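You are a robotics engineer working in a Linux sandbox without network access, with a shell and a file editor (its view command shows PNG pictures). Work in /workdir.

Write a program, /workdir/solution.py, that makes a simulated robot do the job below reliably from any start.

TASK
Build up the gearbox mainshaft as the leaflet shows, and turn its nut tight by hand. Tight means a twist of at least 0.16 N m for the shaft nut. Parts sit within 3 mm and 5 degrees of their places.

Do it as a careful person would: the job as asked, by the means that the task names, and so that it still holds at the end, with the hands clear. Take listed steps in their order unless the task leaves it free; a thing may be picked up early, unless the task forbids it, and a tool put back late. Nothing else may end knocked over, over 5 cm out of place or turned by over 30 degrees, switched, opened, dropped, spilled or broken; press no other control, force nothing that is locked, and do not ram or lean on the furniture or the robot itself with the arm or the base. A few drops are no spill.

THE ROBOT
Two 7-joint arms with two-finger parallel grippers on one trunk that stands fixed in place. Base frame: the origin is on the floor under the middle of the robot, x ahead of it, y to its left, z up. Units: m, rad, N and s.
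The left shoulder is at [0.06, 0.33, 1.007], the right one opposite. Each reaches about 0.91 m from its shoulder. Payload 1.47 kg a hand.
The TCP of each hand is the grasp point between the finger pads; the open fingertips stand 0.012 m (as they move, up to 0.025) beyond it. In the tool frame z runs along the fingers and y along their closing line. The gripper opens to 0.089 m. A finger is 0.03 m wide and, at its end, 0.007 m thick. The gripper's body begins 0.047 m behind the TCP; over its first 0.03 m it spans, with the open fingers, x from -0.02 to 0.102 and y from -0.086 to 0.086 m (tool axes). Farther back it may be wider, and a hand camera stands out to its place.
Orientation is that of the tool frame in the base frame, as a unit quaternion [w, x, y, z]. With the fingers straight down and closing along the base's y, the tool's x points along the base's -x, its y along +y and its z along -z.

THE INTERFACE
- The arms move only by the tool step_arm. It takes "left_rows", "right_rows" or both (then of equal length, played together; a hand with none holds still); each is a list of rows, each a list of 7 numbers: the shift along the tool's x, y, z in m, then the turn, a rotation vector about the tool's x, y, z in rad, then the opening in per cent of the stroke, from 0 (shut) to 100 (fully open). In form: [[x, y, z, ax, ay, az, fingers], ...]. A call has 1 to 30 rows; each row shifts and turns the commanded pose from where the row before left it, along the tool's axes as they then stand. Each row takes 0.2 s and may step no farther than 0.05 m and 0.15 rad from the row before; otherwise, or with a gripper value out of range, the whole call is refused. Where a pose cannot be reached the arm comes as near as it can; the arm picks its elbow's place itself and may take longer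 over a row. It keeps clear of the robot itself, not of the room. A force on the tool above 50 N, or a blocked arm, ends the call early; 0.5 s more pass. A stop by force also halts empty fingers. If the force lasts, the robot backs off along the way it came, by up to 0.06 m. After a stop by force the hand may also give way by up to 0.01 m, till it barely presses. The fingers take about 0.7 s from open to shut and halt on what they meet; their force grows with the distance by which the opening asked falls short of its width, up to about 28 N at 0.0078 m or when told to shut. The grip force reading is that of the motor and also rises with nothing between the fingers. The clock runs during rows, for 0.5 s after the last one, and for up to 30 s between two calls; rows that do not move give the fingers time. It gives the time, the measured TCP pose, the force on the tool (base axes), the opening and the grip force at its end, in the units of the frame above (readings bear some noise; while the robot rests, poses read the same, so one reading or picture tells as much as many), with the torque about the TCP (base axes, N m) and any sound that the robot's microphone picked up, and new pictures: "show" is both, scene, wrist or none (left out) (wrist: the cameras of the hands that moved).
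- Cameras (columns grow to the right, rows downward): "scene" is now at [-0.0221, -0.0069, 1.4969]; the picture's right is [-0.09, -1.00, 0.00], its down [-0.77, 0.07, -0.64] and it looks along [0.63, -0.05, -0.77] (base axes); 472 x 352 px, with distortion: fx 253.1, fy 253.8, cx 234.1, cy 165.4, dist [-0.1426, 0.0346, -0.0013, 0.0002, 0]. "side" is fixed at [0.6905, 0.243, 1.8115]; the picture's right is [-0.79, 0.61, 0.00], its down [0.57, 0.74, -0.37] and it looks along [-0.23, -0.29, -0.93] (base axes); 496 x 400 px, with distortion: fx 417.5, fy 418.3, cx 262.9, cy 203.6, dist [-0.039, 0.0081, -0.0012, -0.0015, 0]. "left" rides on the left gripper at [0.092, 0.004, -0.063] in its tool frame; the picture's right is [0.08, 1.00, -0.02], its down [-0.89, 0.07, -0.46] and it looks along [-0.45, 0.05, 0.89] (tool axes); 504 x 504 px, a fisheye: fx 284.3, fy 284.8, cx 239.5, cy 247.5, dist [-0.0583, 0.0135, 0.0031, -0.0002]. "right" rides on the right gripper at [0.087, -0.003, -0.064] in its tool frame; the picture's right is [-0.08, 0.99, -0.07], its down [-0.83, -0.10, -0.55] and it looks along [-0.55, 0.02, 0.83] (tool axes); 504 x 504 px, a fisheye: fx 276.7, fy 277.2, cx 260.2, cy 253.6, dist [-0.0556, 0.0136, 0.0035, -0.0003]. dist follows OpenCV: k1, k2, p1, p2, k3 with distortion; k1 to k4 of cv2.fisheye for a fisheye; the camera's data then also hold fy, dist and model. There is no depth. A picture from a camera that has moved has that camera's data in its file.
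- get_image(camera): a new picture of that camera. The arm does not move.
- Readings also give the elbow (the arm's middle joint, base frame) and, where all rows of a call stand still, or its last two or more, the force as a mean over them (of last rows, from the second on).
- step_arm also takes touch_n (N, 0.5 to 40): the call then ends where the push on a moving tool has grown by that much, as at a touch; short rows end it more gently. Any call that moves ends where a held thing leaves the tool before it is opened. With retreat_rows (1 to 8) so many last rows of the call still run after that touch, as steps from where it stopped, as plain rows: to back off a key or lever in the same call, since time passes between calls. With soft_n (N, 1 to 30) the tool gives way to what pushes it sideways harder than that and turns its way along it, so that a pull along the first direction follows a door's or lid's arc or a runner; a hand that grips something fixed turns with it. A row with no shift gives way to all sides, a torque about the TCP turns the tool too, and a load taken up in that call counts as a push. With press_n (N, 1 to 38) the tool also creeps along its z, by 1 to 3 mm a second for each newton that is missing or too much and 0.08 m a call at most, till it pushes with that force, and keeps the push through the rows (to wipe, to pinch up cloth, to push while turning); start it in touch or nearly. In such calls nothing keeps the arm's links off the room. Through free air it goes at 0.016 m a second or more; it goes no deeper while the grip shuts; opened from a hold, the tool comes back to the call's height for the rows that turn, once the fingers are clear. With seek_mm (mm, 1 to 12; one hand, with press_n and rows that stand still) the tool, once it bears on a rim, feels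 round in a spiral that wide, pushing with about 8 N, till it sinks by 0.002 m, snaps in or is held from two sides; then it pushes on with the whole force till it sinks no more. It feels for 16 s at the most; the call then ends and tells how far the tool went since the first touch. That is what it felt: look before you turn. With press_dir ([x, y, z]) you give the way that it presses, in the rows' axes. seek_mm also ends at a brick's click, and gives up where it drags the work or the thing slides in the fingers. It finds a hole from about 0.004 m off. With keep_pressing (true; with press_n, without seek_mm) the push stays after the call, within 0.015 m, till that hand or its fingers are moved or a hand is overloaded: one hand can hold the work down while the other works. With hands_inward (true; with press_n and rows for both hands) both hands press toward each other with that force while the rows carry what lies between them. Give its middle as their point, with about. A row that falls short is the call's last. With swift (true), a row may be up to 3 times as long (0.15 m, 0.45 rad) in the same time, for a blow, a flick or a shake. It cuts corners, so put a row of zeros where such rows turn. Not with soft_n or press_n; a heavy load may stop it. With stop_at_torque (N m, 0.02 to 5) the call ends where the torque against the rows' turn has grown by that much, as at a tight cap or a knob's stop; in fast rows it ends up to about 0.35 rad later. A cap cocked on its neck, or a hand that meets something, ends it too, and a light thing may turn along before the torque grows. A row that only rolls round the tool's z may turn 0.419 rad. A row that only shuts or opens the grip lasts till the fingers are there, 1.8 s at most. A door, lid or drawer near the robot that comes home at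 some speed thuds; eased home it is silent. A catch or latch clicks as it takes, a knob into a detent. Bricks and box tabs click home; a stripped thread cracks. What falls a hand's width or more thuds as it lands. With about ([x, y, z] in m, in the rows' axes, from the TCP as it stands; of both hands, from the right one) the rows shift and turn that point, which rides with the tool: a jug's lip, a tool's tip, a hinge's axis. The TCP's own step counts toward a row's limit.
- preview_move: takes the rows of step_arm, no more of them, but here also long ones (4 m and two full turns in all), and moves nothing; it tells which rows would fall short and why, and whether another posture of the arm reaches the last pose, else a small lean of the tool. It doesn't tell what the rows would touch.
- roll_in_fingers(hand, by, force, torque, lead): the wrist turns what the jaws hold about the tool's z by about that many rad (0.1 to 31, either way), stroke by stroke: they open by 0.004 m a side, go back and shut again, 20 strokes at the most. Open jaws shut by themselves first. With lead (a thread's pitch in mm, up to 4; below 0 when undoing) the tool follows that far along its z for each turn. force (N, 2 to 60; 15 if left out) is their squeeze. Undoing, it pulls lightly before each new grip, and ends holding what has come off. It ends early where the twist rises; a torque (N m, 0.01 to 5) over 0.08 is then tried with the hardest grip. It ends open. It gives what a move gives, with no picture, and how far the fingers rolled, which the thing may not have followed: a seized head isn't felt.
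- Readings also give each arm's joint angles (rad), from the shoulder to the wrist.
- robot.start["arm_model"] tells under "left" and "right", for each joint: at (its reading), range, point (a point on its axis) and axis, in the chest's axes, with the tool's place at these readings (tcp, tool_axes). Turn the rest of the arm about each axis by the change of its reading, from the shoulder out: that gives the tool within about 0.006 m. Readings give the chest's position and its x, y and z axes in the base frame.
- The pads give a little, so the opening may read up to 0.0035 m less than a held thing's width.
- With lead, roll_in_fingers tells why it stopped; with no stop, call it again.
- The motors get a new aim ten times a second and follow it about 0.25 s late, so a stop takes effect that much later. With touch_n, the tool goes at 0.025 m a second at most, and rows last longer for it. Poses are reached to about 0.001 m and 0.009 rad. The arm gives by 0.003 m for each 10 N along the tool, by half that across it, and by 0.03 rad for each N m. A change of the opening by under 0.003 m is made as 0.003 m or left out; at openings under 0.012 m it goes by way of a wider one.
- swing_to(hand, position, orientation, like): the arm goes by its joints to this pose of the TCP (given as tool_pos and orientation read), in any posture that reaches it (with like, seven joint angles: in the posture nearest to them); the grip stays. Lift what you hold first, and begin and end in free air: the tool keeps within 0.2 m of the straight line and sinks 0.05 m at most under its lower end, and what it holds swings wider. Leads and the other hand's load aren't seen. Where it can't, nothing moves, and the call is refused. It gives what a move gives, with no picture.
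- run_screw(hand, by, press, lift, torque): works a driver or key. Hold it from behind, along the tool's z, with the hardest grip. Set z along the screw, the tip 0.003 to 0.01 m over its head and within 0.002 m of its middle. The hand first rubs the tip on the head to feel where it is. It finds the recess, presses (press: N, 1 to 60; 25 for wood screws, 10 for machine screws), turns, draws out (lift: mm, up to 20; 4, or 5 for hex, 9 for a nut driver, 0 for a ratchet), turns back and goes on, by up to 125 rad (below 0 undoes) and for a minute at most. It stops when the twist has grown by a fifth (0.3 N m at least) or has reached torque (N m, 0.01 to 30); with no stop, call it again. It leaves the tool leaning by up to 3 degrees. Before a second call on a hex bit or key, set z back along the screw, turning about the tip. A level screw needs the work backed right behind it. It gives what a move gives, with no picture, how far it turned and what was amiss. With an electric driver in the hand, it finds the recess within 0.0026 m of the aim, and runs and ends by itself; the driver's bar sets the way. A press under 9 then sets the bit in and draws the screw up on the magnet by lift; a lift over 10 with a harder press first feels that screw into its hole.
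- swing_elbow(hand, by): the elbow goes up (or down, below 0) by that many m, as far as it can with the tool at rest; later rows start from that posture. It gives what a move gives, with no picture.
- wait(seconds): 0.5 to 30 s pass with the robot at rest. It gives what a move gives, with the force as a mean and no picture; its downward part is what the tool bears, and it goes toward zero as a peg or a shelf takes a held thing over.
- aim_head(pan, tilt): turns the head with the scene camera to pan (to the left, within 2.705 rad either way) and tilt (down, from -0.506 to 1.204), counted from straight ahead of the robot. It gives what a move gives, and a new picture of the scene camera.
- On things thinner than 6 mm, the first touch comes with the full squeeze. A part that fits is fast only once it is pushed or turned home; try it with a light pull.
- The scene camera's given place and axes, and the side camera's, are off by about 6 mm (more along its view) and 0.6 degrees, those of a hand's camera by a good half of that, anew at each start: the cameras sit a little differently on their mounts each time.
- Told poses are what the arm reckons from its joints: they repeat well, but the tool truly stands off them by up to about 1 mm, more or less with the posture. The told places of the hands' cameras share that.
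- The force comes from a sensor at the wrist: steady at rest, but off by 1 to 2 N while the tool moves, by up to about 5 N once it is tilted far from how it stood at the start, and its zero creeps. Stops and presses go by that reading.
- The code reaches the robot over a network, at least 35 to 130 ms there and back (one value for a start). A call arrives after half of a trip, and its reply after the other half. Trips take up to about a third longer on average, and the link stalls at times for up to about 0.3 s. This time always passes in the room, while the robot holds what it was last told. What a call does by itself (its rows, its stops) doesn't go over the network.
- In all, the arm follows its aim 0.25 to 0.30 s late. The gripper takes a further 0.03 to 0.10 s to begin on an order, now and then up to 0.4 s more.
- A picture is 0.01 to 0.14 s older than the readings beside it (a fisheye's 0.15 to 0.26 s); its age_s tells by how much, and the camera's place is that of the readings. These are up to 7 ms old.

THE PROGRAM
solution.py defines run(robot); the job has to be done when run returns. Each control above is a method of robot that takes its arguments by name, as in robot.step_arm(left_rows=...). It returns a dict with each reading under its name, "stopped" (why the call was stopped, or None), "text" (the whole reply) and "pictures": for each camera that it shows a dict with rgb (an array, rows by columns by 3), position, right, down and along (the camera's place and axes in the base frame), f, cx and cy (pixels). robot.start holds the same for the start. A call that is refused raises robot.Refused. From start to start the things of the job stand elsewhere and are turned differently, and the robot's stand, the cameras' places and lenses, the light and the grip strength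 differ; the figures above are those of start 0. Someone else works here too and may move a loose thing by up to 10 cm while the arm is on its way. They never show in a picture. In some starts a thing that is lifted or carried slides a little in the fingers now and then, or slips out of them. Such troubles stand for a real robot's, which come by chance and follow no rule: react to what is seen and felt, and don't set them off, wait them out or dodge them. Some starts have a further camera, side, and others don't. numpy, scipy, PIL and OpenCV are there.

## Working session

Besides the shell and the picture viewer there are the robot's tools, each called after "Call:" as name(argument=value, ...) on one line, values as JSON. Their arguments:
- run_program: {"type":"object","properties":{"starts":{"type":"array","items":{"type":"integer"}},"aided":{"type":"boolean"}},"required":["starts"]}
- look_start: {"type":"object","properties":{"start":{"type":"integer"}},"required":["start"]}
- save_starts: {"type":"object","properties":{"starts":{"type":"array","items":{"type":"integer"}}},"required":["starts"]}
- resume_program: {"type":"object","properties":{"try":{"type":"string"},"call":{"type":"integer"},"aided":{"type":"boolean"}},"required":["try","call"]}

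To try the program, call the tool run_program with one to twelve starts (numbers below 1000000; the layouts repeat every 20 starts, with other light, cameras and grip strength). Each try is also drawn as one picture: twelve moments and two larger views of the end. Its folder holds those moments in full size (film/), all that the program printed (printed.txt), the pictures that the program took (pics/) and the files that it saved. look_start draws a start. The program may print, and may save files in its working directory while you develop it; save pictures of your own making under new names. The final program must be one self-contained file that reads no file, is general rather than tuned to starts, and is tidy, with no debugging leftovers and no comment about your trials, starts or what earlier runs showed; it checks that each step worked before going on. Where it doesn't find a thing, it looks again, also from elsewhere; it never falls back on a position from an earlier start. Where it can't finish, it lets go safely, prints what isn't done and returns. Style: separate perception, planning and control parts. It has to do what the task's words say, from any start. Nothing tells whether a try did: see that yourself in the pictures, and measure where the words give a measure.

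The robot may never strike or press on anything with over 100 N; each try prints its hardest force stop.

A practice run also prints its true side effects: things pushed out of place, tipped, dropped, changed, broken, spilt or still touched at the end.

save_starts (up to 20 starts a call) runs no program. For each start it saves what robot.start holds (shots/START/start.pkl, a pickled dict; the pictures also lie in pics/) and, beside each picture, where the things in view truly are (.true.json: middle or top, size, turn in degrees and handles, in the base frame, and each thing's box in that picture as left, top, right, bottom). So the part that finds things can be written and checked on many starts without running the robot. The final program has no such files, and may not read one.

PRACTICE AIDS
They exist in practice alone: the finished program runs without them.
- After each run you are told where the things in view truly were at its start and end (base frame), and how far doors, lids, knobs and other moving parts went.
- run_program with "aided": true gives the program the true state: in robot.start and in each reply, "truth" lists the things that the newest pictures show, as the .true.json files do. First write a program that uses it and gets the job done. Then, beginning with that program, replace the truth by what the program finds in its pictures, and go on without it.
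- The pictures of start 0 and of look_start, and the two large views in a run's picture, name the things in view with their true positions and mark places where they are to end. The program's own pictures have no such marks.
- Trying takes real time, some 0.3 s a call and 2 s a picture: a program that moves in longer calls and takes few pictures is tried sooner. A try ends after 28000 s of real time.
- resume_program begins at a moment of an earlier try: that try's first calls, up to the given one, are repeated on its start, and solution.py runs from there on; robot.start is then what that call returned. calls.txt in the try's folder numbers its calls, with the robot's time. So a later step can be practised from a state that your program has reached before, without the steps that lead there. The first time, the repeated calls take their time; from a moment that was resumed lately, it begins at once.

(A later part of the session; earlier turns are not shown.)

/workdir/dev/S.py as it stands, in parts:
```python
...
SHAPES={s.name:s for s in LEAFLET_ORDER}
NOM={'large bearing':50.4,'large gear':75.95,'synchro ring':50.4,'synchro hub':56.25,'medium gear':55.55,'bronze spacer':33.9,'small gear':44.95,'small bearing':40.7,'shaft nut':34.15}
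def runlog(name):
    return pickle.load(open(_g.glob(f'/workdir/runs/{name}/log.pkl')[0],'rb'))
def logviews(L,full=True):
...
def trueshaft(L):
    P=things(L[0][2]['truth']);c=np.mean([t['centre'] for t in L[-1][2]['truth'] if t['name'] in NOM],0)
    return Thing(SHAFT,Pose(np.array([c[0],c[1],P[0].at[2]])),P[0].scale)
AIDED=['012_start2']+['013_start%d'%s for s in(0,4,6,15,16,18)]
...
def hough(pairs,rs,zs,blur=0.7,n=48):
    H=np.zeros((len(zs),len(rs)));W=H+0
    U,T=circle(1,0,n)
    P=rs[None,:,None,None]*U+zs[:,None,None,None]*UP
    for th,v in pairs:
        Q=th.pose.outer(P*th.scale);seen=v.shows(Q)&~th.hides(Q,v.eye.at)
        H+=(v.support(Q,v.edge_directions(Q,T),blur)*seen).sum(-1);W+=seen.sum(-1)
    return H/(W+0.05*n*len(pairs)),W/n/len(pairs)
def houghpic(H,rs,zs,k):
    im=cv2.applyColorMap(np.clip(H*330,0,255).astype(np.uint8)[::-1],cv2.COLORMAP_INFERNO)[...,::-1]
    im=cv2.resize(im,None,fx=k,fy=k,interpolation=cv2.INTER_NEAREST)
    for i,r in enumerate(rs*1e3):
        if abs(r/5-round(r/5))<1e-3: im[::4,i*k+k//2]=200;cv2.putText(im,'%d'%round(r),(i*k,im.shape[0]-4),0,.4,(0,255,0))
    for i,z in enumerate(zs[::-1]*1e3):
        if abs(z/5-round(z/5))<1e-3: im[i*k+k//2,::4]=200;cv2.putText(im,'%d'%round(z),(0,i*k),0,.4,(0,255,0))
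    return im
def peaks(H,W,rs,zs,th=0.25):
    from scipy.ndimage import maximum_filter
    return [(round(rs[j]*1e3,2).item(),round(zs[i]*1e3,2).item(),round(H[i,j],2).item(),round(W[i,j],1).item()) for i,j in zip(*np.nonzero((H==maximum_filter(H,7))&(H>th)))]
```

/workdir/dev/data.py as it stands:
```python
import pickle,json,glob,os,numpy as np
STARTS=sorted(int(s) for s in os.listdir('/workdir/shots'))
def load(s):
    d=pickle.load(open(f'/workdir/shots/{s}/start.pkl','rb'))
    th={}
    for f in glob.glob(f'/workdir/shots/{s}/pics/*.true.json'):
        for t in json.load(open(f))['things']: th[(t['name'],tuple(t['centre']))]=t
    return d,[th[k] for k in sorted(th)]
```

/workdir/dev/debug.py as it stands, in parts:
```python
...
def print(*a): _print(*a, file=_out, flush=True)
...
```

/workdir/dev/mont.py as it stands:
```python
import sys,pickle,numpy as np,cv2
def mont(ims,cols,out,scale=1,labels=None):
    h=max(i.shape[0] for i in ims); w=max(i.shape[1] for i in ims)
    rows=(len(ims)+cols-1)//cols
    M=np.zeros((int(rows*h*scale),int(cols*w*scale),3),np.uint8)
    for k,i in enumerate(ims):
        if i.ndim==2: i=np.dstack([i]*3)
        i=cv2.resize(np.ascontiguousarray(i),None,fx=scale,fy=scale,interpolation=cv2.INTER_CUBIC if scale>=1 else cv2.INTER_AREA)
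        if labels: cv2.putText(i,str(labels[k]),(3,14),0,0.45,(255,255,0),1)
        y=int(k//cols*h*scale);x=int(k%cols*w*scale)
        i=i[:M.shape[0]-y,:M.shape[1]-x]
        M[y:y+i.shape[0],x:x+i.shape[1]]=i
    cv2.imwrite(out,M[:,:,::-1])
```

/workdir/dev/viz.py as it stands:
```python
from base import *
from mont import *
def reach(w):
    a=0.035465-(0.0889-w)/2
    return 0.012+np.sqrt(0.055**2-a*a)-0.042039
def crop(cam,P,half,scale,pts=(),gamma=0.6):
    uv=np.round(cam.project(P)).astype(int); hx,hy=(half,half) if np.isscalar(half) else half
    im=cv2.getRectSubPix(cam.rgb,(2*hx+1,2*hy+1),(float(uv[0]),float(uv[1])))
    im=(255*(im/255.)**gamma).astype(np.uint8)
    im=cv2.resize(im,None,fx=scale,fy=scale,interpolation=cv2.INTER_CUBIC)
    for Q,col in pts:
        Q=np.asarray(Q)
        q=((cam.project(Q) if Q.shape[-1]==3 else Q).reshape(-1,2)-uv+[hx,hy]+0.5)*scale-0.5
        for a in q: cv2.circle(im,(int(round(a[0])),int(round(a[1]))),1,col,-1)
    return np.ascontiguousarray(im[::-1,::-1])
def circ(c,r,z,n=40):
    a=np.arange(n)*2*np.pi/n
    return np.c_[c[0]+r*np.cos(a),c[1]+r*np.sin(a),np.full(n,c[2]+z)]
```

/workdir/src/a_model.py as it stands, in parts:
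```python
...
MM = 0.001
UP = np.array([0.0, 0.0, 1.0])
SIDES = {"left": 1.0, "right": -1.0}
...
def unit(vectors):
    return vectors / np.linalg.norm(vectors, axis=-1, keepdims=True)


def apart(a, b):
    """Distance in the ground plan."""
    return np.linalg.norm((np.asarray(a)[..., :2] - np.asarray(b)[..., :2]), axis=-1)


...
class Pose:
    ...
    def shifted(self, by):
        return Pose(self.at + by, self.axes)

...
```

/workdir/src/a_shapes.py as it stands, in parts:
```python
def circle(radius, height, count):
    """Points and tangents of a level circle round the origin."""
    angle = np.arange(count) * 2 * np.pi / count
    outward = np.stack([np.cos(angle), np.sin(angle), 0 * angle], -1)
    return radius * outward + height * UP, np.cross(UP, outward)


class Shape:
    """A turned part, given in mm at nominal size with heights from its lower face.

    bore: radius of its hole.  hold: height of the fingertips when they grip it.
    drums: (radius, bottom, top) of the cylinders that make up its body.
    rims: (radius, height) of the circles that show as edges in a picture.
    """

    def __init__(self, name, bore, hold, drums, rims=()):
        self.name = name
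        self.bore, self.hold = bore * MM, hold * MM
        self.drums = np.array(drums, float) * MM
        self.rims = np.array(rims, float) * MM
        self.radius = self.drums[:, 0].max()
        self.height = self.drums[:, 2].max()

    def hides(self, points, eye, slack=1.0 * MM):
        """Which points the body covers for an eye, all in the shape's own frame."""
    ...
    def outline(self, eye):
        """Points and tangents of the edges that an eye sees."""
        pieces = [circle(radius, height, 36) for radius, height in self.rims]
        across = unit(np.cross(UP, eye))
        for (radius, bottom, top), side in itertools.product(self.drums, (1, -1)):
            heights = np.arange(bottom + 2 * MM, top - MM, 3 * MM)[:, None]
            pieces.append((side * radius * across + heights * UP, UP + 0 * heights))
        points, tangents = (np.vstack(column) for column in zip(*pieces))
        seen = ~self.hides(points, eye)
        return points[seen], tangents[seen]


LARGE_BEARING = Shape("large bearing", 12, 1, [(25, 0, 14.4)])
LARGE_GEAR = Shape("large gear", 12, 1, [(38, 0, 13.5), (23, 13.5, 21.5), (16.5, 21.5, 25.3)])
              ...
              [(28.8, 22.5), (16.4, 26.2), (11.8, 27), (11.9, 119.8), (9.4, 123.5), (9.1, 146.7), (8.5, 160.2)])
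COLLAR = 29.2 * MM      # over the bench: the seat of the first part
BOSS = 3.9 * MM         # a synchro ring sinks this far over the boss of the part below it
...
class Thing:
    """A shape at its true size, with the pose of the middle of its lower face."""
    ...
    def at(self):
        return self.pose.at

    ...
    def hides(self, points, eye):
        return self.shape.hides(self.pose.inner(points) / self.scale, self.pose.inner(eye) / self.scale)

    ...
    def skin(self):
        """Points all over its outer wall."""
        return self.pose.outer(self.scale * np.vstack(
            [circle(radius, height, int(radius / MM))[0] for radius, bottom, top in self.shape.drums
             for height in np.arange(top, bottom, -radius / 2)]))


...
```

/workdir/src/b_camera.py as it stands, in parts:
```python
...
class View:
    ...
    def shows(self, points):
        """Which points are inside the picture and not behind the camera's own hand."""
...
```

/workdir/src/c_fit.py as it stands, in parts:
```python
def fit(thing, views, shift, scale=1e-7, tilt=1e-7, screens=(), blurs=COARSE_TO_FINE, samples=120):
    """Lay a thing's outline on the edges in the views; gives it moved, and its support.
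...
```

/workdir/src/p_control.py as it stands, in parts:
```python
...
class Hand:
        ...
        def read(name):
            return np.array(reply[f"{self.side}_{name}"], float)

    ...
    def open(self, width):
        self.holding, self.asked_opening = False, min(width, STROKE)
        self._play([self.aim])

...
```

```bash
cd /workdir/dev; cat >> S.py <<'E'
def resting(V,sh,maxd=0.33):
    """(thing, view) for parts lying on the bench, by truth"""
    out=[]
    for v in V:
        for t in v.truth or []:
            if t['name'] in NOM and t['tilt']==0 and abs(t['foot_top_z'][0]-sh.at[2])<0.002:
                th=Thing(SHAPES[t['name']],Pose(np.array([*t['centre'][:2],sh.at[2]])),sh.scale)
                if np.linalg.norm(th.at-v.eye.at)<maxd and v.shows(th.skin()).mean()>0.6 and not sh.hides(th.skin(),v.eye.at).any() and (not v.shut or apart(th.at,v.tool.at)<.03): out.append((th,v))
    return out
E
cat > t19.py <<'E'
from S import *
rs=np.arange(5,41,0.25)*MM;zs=np.arange(-2,28,0.25)*MM;acc={}
for name in AIDED:
    L=runlog(name);sh=trueshaft(L);V=logviews(L,0)
    bias={s:fit(sh,[v for v in V if v.side==s][1:6],[.002]*3)[0].at-sh.at for s in SIDES}
    for th,v in resting(V,sh,0.2):
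        if name.endswith('16') and v.side=='right': continue
        if unit(v.eye.at-th.at)[2]<0.35: continue
        th=replace(th,pose=th.pose.shifted(bias[v.side]))
        H,W=hough([(th,v)],rs,zs,n=32);a=acc.setdefault(th.shape.name,[0,0,0]);a[0]=a[0]+H*(W+.05);a[1]=a[1]+W;a[2]+=1
        v._edges={}
pickle.dump(acc,open('hough.pkl','wb'))
ims=[]
for k,(H,W,n) in acc.items():
    H=H/(W+0.05*n);ims.append(houghpic(H*1.5,rs,zs,4));print(k,n,peaks(H,W/n,rs,zs,0.22))
mont(ims,3,'a.png',labels=list(acc))
E
time python t19.py
```

```text
large bearing 23 [(26.75, -2.0, 0.22, 0.6), (24.75, -0.75, 0.47, 0.5), (28.0, -0.25, 0.23, 0.6), (25.25, 3.0, 0.31, 0.5), (12.5, 12.0, 0.58, 0.6), (25.0, 13.25, 0.56, 1.0), (16.0, 13.5, 0.53, 1.0), (21.25, 13.5, 0.71, 1.0), (14.25, 15.5, 0.39, 1.0), (18.75, 15.5, 0.42, 1.0)]
synchro hub 26 [(21.25, -1.75, 0.29, 0.1), (26.5, -1.75, 0.37, 0.4), (27.25, 5.25, 0.46, 0.5), (25.0, 6.5, 0.37, 0.4), (27.0, 6.75, 0.49, 0.5), (25.75, 8.0, 0.36, 0.4), (26.75, 14.75, 0.39, 0.4), (32.25, 14.75, 0.23, 0.7), (28.25, 18.25, 0.49, 0.8), (16.25, 19.5, 0.39, 0.5), (16.75, 20.75, 0.39, 0.6), (12.0, 21.5, 0.45, 0.7)]
large gear 13 [(38.25, -1.75, 0.32, 0.5), (40.75, -1.75, 0.25, 0.5), (38.5, -0.25, 0.31, 0.5), (17.0, 21.0, 0.43, 0.6), (12.5, 22.5, 0.5, 0.5), (16.5, 22.75, 0.42, 0.6), (17.5, 24.0, 0.4, 1.0)]
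synchro ring 38 [(15.5, -2.0, 0.35, 0.5), (22.0, -2.0, 0.46, 0.2), (26.0, -1.75, 0.29, 0.6), (23.5, -1.0, 0.49, 0.3), (18.5, -0.5, 0.57, 0.5), (29.0, 1.75, 0.31, 0.8), (22.25, 3.25, 0.54, 0.3), (27.0, 4.0, 0.29, 0.8), (23.0, 5.0, 0.52, 0.5), (17.75, 5.75, 0.57, 0.8), (24.0, 6.5, 0.53, 1.0), (20.75, 9.0, 0.27, 1.0)]
small gear 26 [(23.25, -1.0, 0.26, 0.5), (10.0, 10.75, 0.49, 0.6)]
small bearing 27 [(20.0, -2.0, 0.44, 0.5), (23.25, -1.75, 0.25, 0.6), (20.75, 0.0, 0.42, 0.5), (24.5, 0.25, 0.24, 0.6), (24.75, 2.25, 0.25, 0.6), (22.0, 5.25, 0.3, 0.6), (10.0, 8.5, 0.47, 0.6), (20.25, 9.0, 0.5, 0.7), (17.25, 10.75, 0.59, 1.0), (11.75, 11.25, 0.5, 1.0)]
medium gear 21 [(26.75, -0.75, 0.26, 0.5), (28.5, -0.75, 0.26, 0.5), (12.0, 18.75, 0.56, 0.7), (13.0, 20.5, 0.4, 1.0)]
bronze spacer 23 [(13.25, -2.0, 0.33, 0.4), (16.75, -1.25, 0.42, 0.6), (12.0, 0.0, 0.36, 0.4), (22.5, 3.0, 0.22, 0.7), (12.5, 8.5, 0.47, 0.6), (16.75, 9.75, 0.52, 0.8), (14.25, 12.0, 0.34, 1.0)]
shaft nut 28 [(17.75, -0.75, 0.23, 0.6), (9.5, 0.0, 0.43, 0.4), (10.0, 9.75, 0.57, 0.6), (17.5, 11.0, 0.31, 0.9), (13.0, 14.75, 0.25, 1.0)]
real	3m13.039s
user	3m11.890s
sys	0m2.541s
```

View /workdir/dev/a.png

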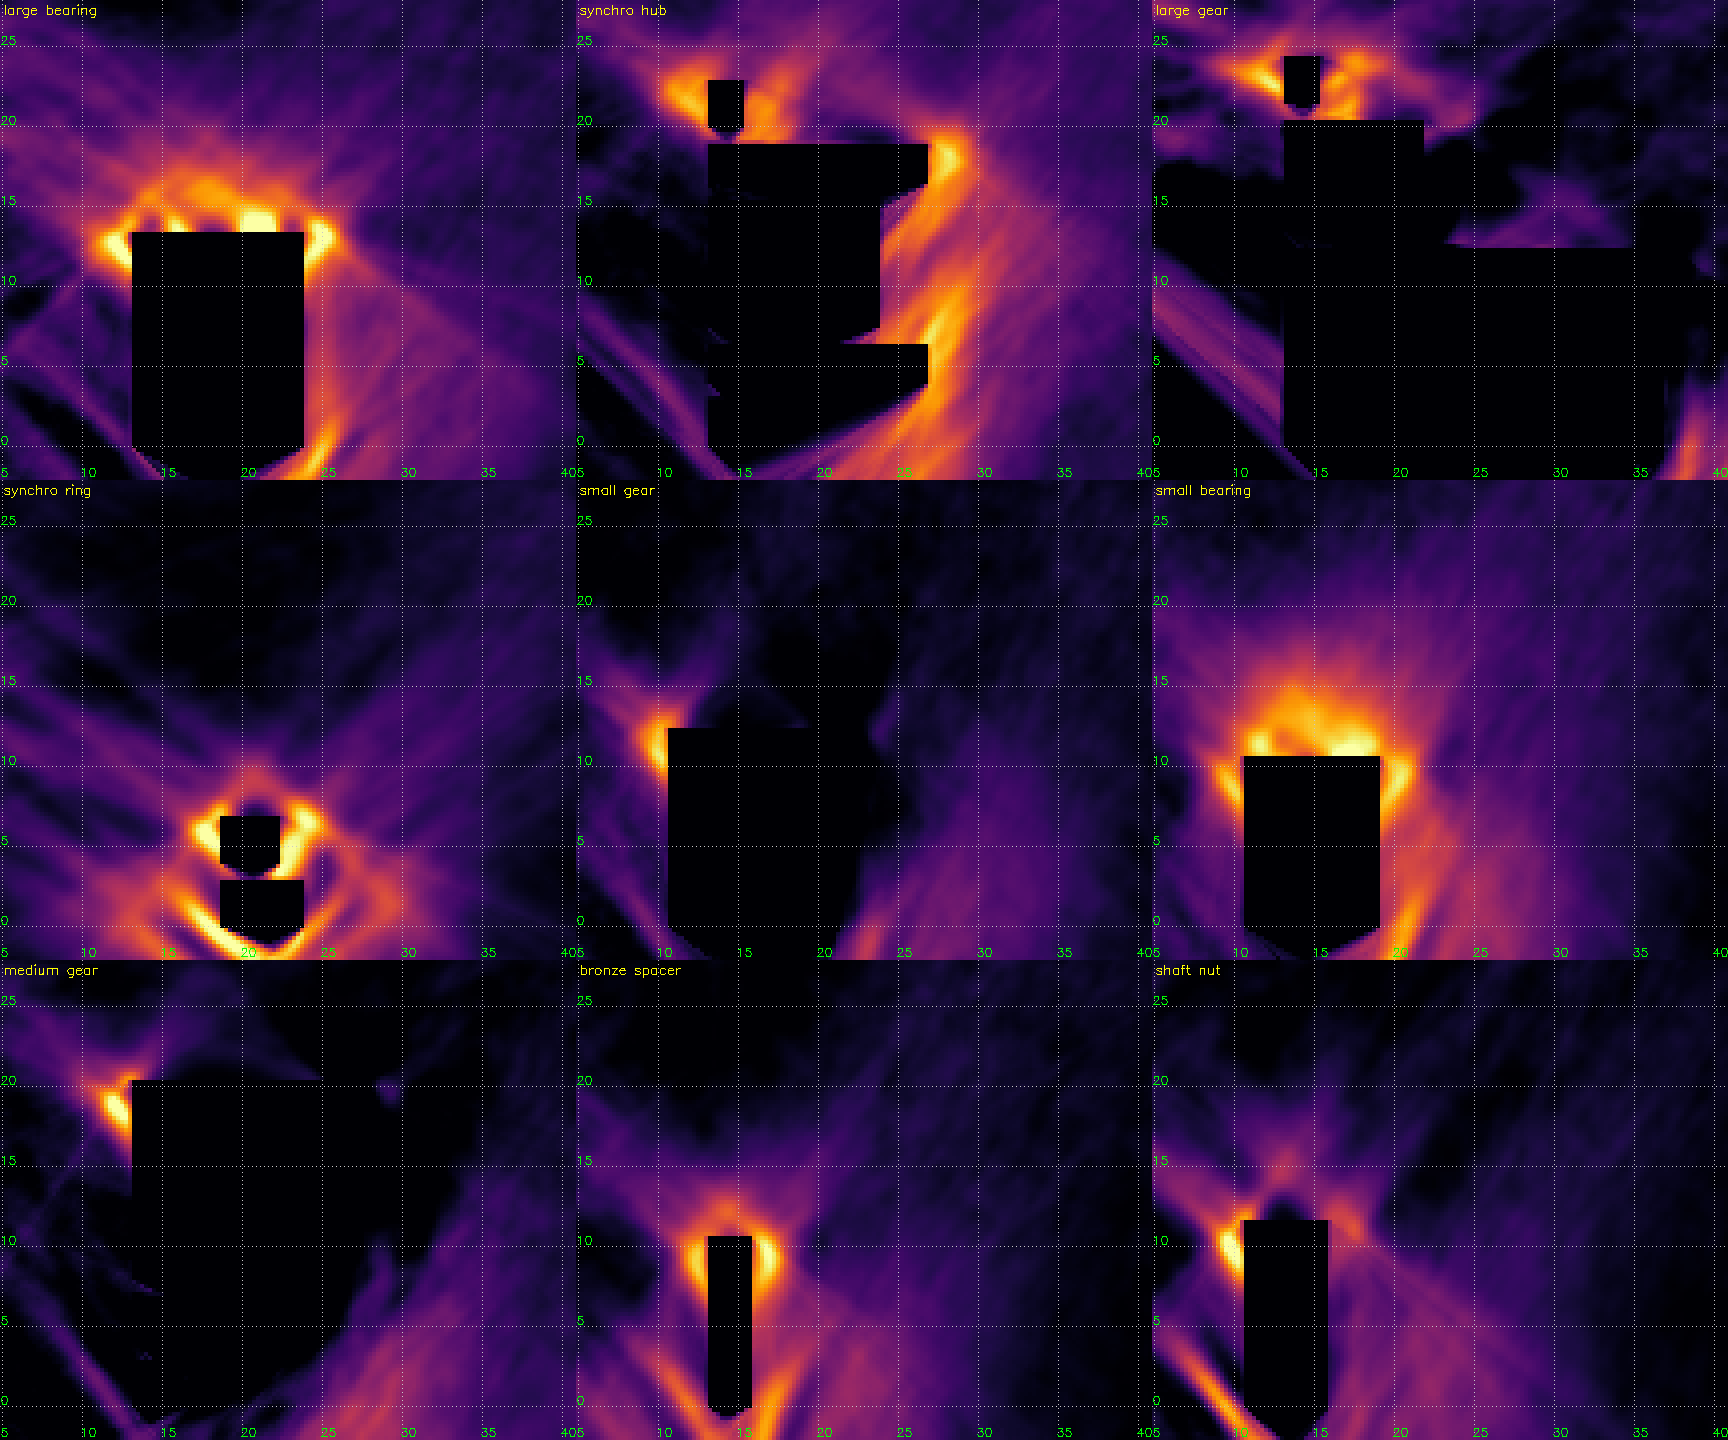

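```bash
cd /workdir/dev; python - <<'E'
from S import *
rs=np.arange(5,41,0.25)*MM;zs=np.arange(-2,28,0.25)*MM
for k,(H,W,n) in pickle.load(open('hough.pkl','rb')).items():
    print(k,peaks(-H/(W+0.05*n),W/n,rs,zs,0.13))
E
cd ..; python - <<'E'
s=open('src/a_shapes.py').read()
i=s.index('LARGE_BEARING = ');j=s.index('COLLAR = ')
s=s[:i]+'''LARGE_BEARING = Shape("large bearing", 12, 1, [(25, 0, 14.45)],
                      [(12.2, 13.2), (15.8, 14.4), (21.3, 14.4), (25, 13.9), (25, 0.3)])
LARGE_GEAR = Shape("large gear", 12, 1, [(38, 0, 13.5), (23, 13.5, 21.5), (17, 21.5, 25.35)],
                   [(12.3, 23.8), (17.3, 25), (17.2, 21.8), (38.3, 0)], teeth=[(35.5, 13.5), (22, 21.5)])
RING = Shape("synchro ring", 17.7, 0.7, [(25, 0, 4), (23.5, 4, 7.95)],
             [(17.7, 6.8), (23.8, 7.4), (18.2, 0.7)])
HUB = Shape("synchro hub", 12, 1.5,
            [(17, 0, 4), (28, 4, 7.5), (25, 7.5, 16.5), (28, 16.5, 20), (17, 20, 23.85)],
            [(12.1, 22.5), (17, 23.3), (16.8, 20.4), (28.2, 19.4), (27.6, 16.8), (27.6, 7.7), (27.4, 5)])
MEDIUM_GEAR = Shape("medium gear", 12, 7, [(17, 0, 4), (23, 4, 8), (27.7, 8, 21.45)],
                    [(12.1, 19.8), (13.2, 21.4)], teeth=[(25.3, 21.4)])
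SPACER = Shape("bronze spacer", 12, 1.5, [(16.8, 0, 11.65)], [(12.3, 10), (16.8, 10.8), (16.9, 0), (12.1, 1)])
SMALL_GEAR = Shape("small gear", 9.7, 1.5, [(22.3, 0, 13.55)], [(9.9, 12), (11, 13.5)], teeth=[(20, 13.5)])
SMALL_BEARING = Shape("small bearing", 9.7, 1.5, [(20.2, 0, 11.65)],
                      [(9.8, 10), (11.8, 11.7), (17.2, 11.6), (20.3, 10.6), (20.4, 0.3)])
NUT = Shape("shaft nut", 9.5, 3, [(17, 0, 12.6)], [(9.8, 11), (9.5, 1), (17.2, 12)])
SHAFT = Shape("shaft", 0, 0, [(28.5, 7, 23), (16, 23, 29.2), (11.8, 29.2, 121), (9.3, 121, 148), (9, 148, 161.3)],
              [(28.8, 23.5), (16.4, 27.2), (11.8, 28.5), (11.9, 120.8), (9.4, 124.5), (9.1, 147.7), (8.5, 161.2)])
'''+s[j:]
s=s.replace("drums, rims=()):","drums, rims, teeth=()):").replace("        self.rims = np.array(rims, float) * MM\n","        self.rims, self.teeth = np.array(rims, float) * MM, np.array(teeth, float) * MM\n")
s=s.replace("in a picture.\n","in a picture.\n    teeth: (radius, height) of the circles on which the edges run outward.\n")
s=s.replace("        across = unit(","""        for radius, height in self.teeth:
            points, tangents = circle(radius, height, 61)
            pieces.append((points, np.cross(tangents, UP)))
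        across = unit(""")
open('src/a_shapes.py','w').write(s)
E
cd dev; cat > t20.py <<'E'
from S import *
# residual of each close view, as an image-plane shift, regressed on tool-frame offset
rows=[]
for name in AIDED:
    L=runlog(name);sh=trueshaft(L);V=logviews(L,0)
    for th,v in resting(V,sh,0.2)+[(sh,v) for v in V[2:12] if apart(v.tool.at,sh.at)<.03]:
        if apart(th.at,v.tool.at)>0.03: continue
        c=th.at+th.height*UP*(0.85 if th is sh else 1)
        a,s=fit(th,[v],[.0015,.0015,.0015]);d=unit(c-v.eye.at)
        rows.append((name,v.side,th.shape.name,(a.at-th.at)*1e3,d,v.tool.axes,np.linalg.norm(c-v.tool.at),s));v._edges={}
pickle.dump(rows,open('res.pkl','wb'))
for k in list(NOM)+['shaft']:
  for lo,hi in((0,.3),(.3,.6),(.6,.8),(.8,1)):
    R=[r for r in rows if r[2]==k and lo<-r[4][2]<=hi]
    if len(R)>2:
        e=np.array([[r[3]@np.cross(r[4],r[5][:,1]),r[3]@r[5][:,1],r[3]@r[4],r[7]] for r in R]);print(k,lo,len(R),np.median(e,0),e.std(0))
E
python t20.py
```

```text
large bearing []
synchro hub []
large gear [(37.25, 11.25, 0.23, 0.5), (21.5, 12.75, 0.23, 0.3), (7.75, 15.0, 0.15, 0.3)]
synchro ring []
small gear [(21.5, 12.25, 0.2, 0.7)]
small bearing []
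medium gear [(16.5, 1.0, 0.16, 0.0), (17.75, 1.75, 0.17, 0.0), (20.25, 2.5, 0.15, 0.1), (24.25, 5.75, 0.14, 0.1), (26.5, 7.75, 0.14, 0.1), (27.0, 19.75, 0.2, 0.5)]
bronze spacer []
shaft nut []
large bearing 0 8 [-0.83 -0.    2.25  0.51] [0.59 0.92 3.04 0.03]
large bearing 0.3 8 [-1.01  0.02  0.13  0.61] [0.72 0.35 0.76 0.04]
large bearing 0.6 14 [-0.8  -0.47 -0.13  0.75] [0.64 0.34 0.7  0.03]
large gear 0 8 [-1.14  0.79 -4.02  0.33] [0.99 1.15 1.75 0.02]
large gear 0.3 4 [-1.   -0.08  1.16  0.22] [1.2  0.66 0.53 0.01]
large gear 0.6 4 [-0.78  0.51 -0.92  0.25] [0.94 0.56 1.39 0.03]
synchro ring 0 17 [-0.83 -0.01  1.58  0.49] [0.9  0.94 1.17 0.04]
synchro ring 0.3 17 [-0.9  -0.22  0.71  0.65] [0.78 0.83 1.29 0.03]
synchro ring 0.6 17 [-1.09 -0.3  -0.74  0.72] [0.76 0.85 0.84 0.03]
synchro hub 0 7 [-0.76 -0.38 -1.36  0.35] [0.73 1.09 1.57 0.05]
synchro hub 0.3 10 [-1.03 -0.01 -1.25  0.52] [0.57 0.5  1.55 0.03]
synchro hub 0.6 9 [-1.3  -0.48  0.61  0.6 ] [0.73 0.61 0.97 0.03]
medium gear 0.3 4 [-0.31  0.15 -3.29  0.31] [0.13 0.43 1.94 0.05]
medium gear 0.6 13 [-0.63  0.08 -1.63  0.37] [1.25 0.74 1.78 0.06]
bronze spacer 0.3 3 [-0.57 -0.13  0.59  0.6 ] [1.17 0.77 0.89 0.03]
bronze spacer 0.6 11 [-0.71 -0.11  0.94  0.69] [0.84 0.63 0.99 0.06]
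bronze spacer 0.8 6 [-1.17 -0.24  0.59  0.75] [0.98 0.54 1.41 0.03]
small gear 0.6 13 [-0.81 -0.16 -1.44  0.33] [0.62 0.42 2.17 0.03]
small gear 0.8 4 [-1.36 -0.8  -7.3   0.36] [0.42 0.52 2.08 0.02]
small bearing 0.6 12 [-1.05  0.03  0.43  0.6 ] [0.84 0.51 1.06 0.05]
small bearing 0.8 5 [-1.37 -0.25  0.66  0.68] [0.65 0.37 1.78 0.04]
shaft nut 0.6 23 [-0.78  0.12  0.01  0.58] [1.08 0.62 1.39 0.04]
shaft nut 0.8 5 [-1.15 -0.08 -1.8   0.6 ] [0.61 0.47 0.46 0.04]
shaft 0.6 28 [-0.55 -0.1   0.05  0.67] [0.79 0.56 1.25 0.04]
shaft 0.8 11 [-0.91  0.04 -0.65  0.66] [0.61 0.56 1.22 0.04]
```

```bash
cd /workdir && cat build.sh && wc -l src/*.py dev/*.py && cat src/a_model.py src/a_shapes.py
```

```text
#!/bin/bash
# usage: build.sh [extra files]  (with extras: a practice build)
cd /workdir; cat src/[a-y]*.py "$@" > solution.py; python -c "import ast;ast.parse(open('solution.py').read())"
  102 src/a_model.py
  138 src/a_shapes.py
  193 src/b_camera.py
   65 src/c_fit.py
  175 src/m_plan.py
  118 src/p_control.py
   75 dev/S.py
   48 dev/ba.py
   81 dev/base.py
    7 dev/calls.py
    8 dev/data.py
   27 dev/debug.py
   33 dev/e1.py
   32 dev/e2.py
   54 dev/e3.py
   55 dev/e4.py
   59 dev/ef.py
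   14 dev/ev.py
   14 dev/j1.py
   77 dev/j2.py
   22 dev/kin.py
   13 dev/mont.py
   28 dev/pm.py
   14 dev/sum.py
    9 dev/t1.py
   16 dev/t10.py
   14 dev/t11.py
   11 dev/t12.py
   13 dev/t13.py
   10 dev/t14.py
   20 dev/t15.py
   12 dev/t16.py
   12 dev/t17.py
   11 dev/t18.py
   16 dev/t19.py
   14 dev/t2.py
   16 dev/t20.py
   15 dev/t3.py
   13 dev/t4.py
   14 dev/t5.py
   23 dev/t6.py
   39 dev/t7.py
    7 dev/t8.py
   19 dev/t9.py
   18 dev/viz.py
 1774 total
"""Builds up the gearbox mainshaft in the leaflet's order and turns its nut tight.

Sections: models (shapes of the parts, the stand and the hand), perception, planning,
control, and the job that ties them together.  Metres, radians and newtons throughout.
"""
import itertools
from dataclasses import dataclass, field, replace

import cv2
import numpy as np
from scipy.optimize import least_squares, linear_sum_assignment
from scipy.spatial.transform import Rotation

# ======================================================================================
# Models
# ======================================================================================

MM = 0.001
UP = np.array([0.0, 0.0, 1.0])
SIDES = {"left": 1.0, "right": -1.0}
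BENCH_HEIGHT = 0.74     # only to begin the search; the true height is measured
STROKE = 0.089          # widest opening of a hand
PALM = 0.047            # from the TCP back to the gripper's body
PAD = 0.015             # half the width of a finger


def turn(vector):
    return Rotation.from_rotvec(vector).as_matrix()


def turn_vector(matrix):
    return Rotation.from_matrix(matrix).as_rotvec()


def unit(vectors):
    return vectors / np.linalg.norm(vectors, axis=-1, keepdims=True)


def apart(a, b):
    """Distance in the ground plan."""
    return np.linalg.norm((np.asarray(a)[..., :2] - np.asarray(b)[..., :2]), axis=-1)


def attitude(heading, lean=0.0):
    """Tool axes with the fingers down, leaning toward the heading, the camera behind."""
    return turn(heading * UP) @ turn([0.0, -lean, 0.0]) @ np.diag([-1.0, 1.0, -1.0])


def finger_reach(opening):
    """How far the fingertips stand beyond the TCP; they swing on 55 mm links."""
    return np.sqrt(0.055 ** 2 - (opening / 2 - 0.009) ** 2) - 0.030


@dataclass(frozen=True, eq=False)
class Pose:
    at: np.ndarray
    axes: np.ndarray = field(default_factory=lambda: np.eye(3))

    def __matmul__(self, other):
        return Pose(self.outer(other.at), self.axes @ other.axes)

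    def inverse(self):
        return Pose(-self.at @ self.axes, self.axes.T)

    def outer(self, points):
        return self.at + np.asarray(points) @ self.axes.T

    def inner(self, points):
        return (np.asarray(points) - self.at) @ self.axes

    def shifted(self, by):
        return Pose(self.at + by, self.axes)

    def at_height(self, z):
        return self.shifted((z - self.at[2]) * UP)

    def steps_to(self, goal, stride, swing=0.14):
        """Evenly spaced poses on the straight way to the goal, ending with it."""
        way, twist = goal.at - self.at, turn_vector(self.axes.T @ goal.axes)
        count = int(max(np.linalg.norm(way) / stride, np.linalg.norm(twist) / swing)) + 1
        return [Pose(self.at + way * i / count, self.axes @ turn(twist * i / count))
                for i in range(1, count + 1)]


FINGER_EDGES = np.array([[(-13.6, 0, -32), (-13.6, 0, -4)], [(-11, 0, -1), (12, 0, -1)],
                         [(15, 3, 0), (15, 6.5, 0)], [(15, 7.8, -1), (15, 7.8, -14)],
                         [(9.5, 13, -16), (9.5, 13, -33)]]) * MM     # from the middle of a pad's end
CAMERA_BOXES = np.array([[(0.070, -0.022, -0.100), (0.103, 0.022, -0.058)],
                         [(0.030, -0.022, -0.150), (0.114, 0.022, -0.078)]])


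def hand_boxes(opening):
    """Lowest and highest corners, in tool axes, of boxes round fingers, links and body."""
    gap, tip = opening / 2, finger_reach(opening)
    boxes = [[(-0.020, -0.052, -0.075), (0.030, 0.052, -PALM)],
             [(-0.038, -0.052, -0.290), (0.038, 0.052, -0.075)]]
    for side in (1, -1):
        for thick, back, front in ((0.008, 0.012, 0.0), (0.015, 0.045, 0.012), (0.042, 0.09, 0.045)):
            boxes.append([(-PAD, side * gap, tip - back), (PAD, side * (gap + thick), tip - front)])
    return np.sort(np.array(boxes), axis=1)


def circle(radius, height, count):
    """Points and tangents of a level circle round the origin."""
    angle = np.arange(count) * 2 * np.pi / count
    outward = np.stack([np.cos(angle), np.sin(angle), 0 * angle], -1)
    return radius * outward + height * UP, np.cross(UP, outward)


class Shape:
    """A turned part, given in mm at nominal size with heights from its lower face.

    bore: radius of its hole.  hold: height of the fingertips when they grip it.
    drums: (radius, bottom, top) of the cylinders that make up its body.
    rims: (radius, height) of the circles that show as edges in a picture.
    teeth: (radius, height) of the circles on which the edges run outward.
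    """

    def __init__(self, name, bore, hold, drums, rims, teeth=()):
        self.name = name
        self.bore, self.hold = bore * MM, hold * MM
        self.drums = np.array(drums, float) * MM
        self.rims, self.teeth = np.array(rims, float) * MM, np.array(teeth, float) * MM
        self.radius = self.drums[:, 0].max()
        self.height = self.drums[:, 2].max()

    def hides(self, points, eye, slack=1.0 * MM):
        """Which points the body covers for an eye, all in the shape's own frame."""
        rays = eye - points + 1e-12
        nearest = -(points * rays)[..., :2].sum(-1) / (rays ** 2)[..., :2].sum(-1)
        hidden = np.zeros(points.shape[:-1], bool)
        for radius, bottom, top in self.drums:
            ends = [(z - points[..., 2]) / rays[..., 2] for z in (bottom, top - slack)]
            enter, leave = np.clip(np.sort(ends, axis=0), 0.0, 1.0)
            radii = [apart(points, -rays * t[..., None])
                     for t in (enter, leave, np.clip(nearest, enter, leave))]
            hidden |= ((leave > enter) & (np.min(radii, 0) < radius - slack)
                       & (np.max(radii, 0) > self.bore + slack))
        return hidden

    def outline(self, eye):
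        """Points and tangents of the edges that an eye sees."""
        pieces = [circle(radius, height, 36) for radius, height in self.rims]
        for radius, height in self.teeth:
            points, tangents = circle(radius, height, 61)
            pieces.append((points, np.cross(tangents, UP)))
        across = unit(np.cross(UP, eye))
        for (radius, bottom, top), side in itertools.product(self.drums, (1, -1)):
            heights = np.arange(bottom + 2 * MM, top - MM, 3 * MM)[:, None]
            pieces.append((side * radius * across + heights * UP, UP + 0 * heights))
        points, tangents = (np.vstack(column) for column in zip(*pieces))
        seen = ~self.hides(points, eye)
        return points[seen], tangents[seen]


LARGE_BEARING = Shape("large bearing", 12, 1, [(25, 0, 14.45)],
                      [(12.2, 13.2), (15.8, 14.4), (21.3, 14.4), (25, 13.9), (25, 0.3)])
LARGE_GEAR = Shape("large gear", 12, 1, [(38, 0, 13.5), (23, 13.5, 21.5), (17, 21.5, 25.35)],
                   [(12.3, 23.8), (17.3, 25), (17.2, 21.8), (38.3, 0)], teeth=[(35.5, 13.5), (22, 21.5)])
RING = Shape("synchro ring", 17.7, 0.7, [(25, 0, 4), (23.5, 4, 7.95)],
             [(17.7, 6.8), (23.8, 7.4), (18.2, 0.7)])
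HUB = Shape("synchro hub", 12, 1.5,
            [(17, 0, 4), (28, 4, 7.5), (25, 7.5, 16.5), (28, 16.5, 20), (17, 20, 23.85)],
            [(12.1, 22.5), (17, 23.3), (16.8, 20.4), (28.2, 19.4), (27.6, 16.8), (27.6, 7.7), (27.4, 5)])
MEDIUM_GEAR = Shape("medium gear", 12, 7, [(17, 0, 4), (23, 4, 8), (27.7, 8, 21.45)],
                    [(12.1, 19.8), (13.2, 21.4)], teeth=[(25.3, 21.4)])
SPACER = Shape("bronze spacer", 12, 1.5, [(16.8, 0, 11.65)], [(12.3, 10), (16.8, 10.8), (16.9, 0), (12.1, 1)])
SMALL_GEAR = Shape("small gear", 9.7, 1.5, [(22.3, 0, 13.55)], [(9.9, 12), (11, 13.5)], teeth=[(20, 13.5)])
SMALL_BEARING = Shape("small bearing", 9.7, 1.5, [(20.2, 0, 11.65)],
                      [(9.8, 10), (11.8, 11.7), (17.2, 11.6), (20.3, 10.6), (20.4, 0.3)])
NUT = Shape("shaft nut", 9.5, 3, [(17, 0, 12.6)], [(9.8, 11), (9.5, 1), (17.2, 12)])
SHAFT = Shape("shaft", 0, 0, [(28.5, 7, 23), (16, 23, 29.2), (11.8, 29.2, 121), (9.3, 121, 148), (9, 148, 161.3)],
              [(28.8, 23.5), (16.4, 27.2), (11.8, 28.5), (11.9, 120.8), (9.4, 124.5), (9.1, 147.7), (8.5, 161.2)])
COLLAR = 29.2 * MM      # over the bench: the seat of the first part
BOSS = 3.9 * MM         # a synchro ring sinks this far over the boss of the part below it
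PLATE = np.array([47, 58, 12]) * MM
LEAFLET_SLOPE = 0.945
LEAFLET_ORDER = (LARGE_BEARING, LARGE_GEAR, RING, HUB, RING, MEDIUM_GEAR, SPACER, SMALL_GEAR,
                 SMALL_BEARING, NUT)


@dataclass(frozen=True, eq=False)
class Thing:
    """A shape at its true size, with the pose of the middle of its lower face."""
    shape: Shape
    pose: Pose
    scale: float = 1.0

    @property
    def at(self):
        return self.pose.at

    @property
    def radius(self):
        return self.shape.radius * self.scale

    @property
    def height(self):
        return self.shape.height * self.scale

    def hides(self, points, eye):
        return self.shape.hides(self.pose.inner(points) / self.scale, self.pose.inner(eye) / self.scale)

    def outline(self, eye):
        points, tangents = self.shape.outline(self.pose.inner(eye) / self.scale)
        return self.pose.outer(points * self.scale), tangents @ self.pose.axes.T

    def skin(self):
        """Points all over its outer wall."""
        return self.pose.outer(self.scale * np.vstack(
            [circle(radius, height, int(radius / MM))[0] for radius, bottom, top in self.shape.drums
             for height in np.arange(top, bottom, -radius / 2)]))


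@dataclass
class Bench:
    """What is known of the workplace."""
    plate: Pose
    leaflet: np.ndarray
    shaft: Thing
    loose: list = field(default_factory=list)
    stack: list = field(default_factory=list)

    @property
    def height(self):
        return self.shaft.at[2]

    def seated(self, shape):
        """The shape as it would sit on top of the stack."""
        rise = COLLAR + sum(part.shape.height for part in self.stack if part.shape is not RING)
        rise -= BOSS if shape is RING else 0.0
        return Thing(shape, self.shaft.pose.shifted(rise * self.shaft.scale * UP), self.shaft.scale)

    def obstacles(self, without=None):
        """Points on everything that stands up from the bench."""
        plate = PLATE * list(itertools.product(np.linspace(-1, 1, 17), np.linspace(-1, 1, 21), [1.0]))
        things = [thing for thing in (self.shaft, *self.stack, *self.loose) if thing is not without]
        return np.vstack([self.plate.outer(plate), self.leaflet, *(t.skin() for t in things)])
```

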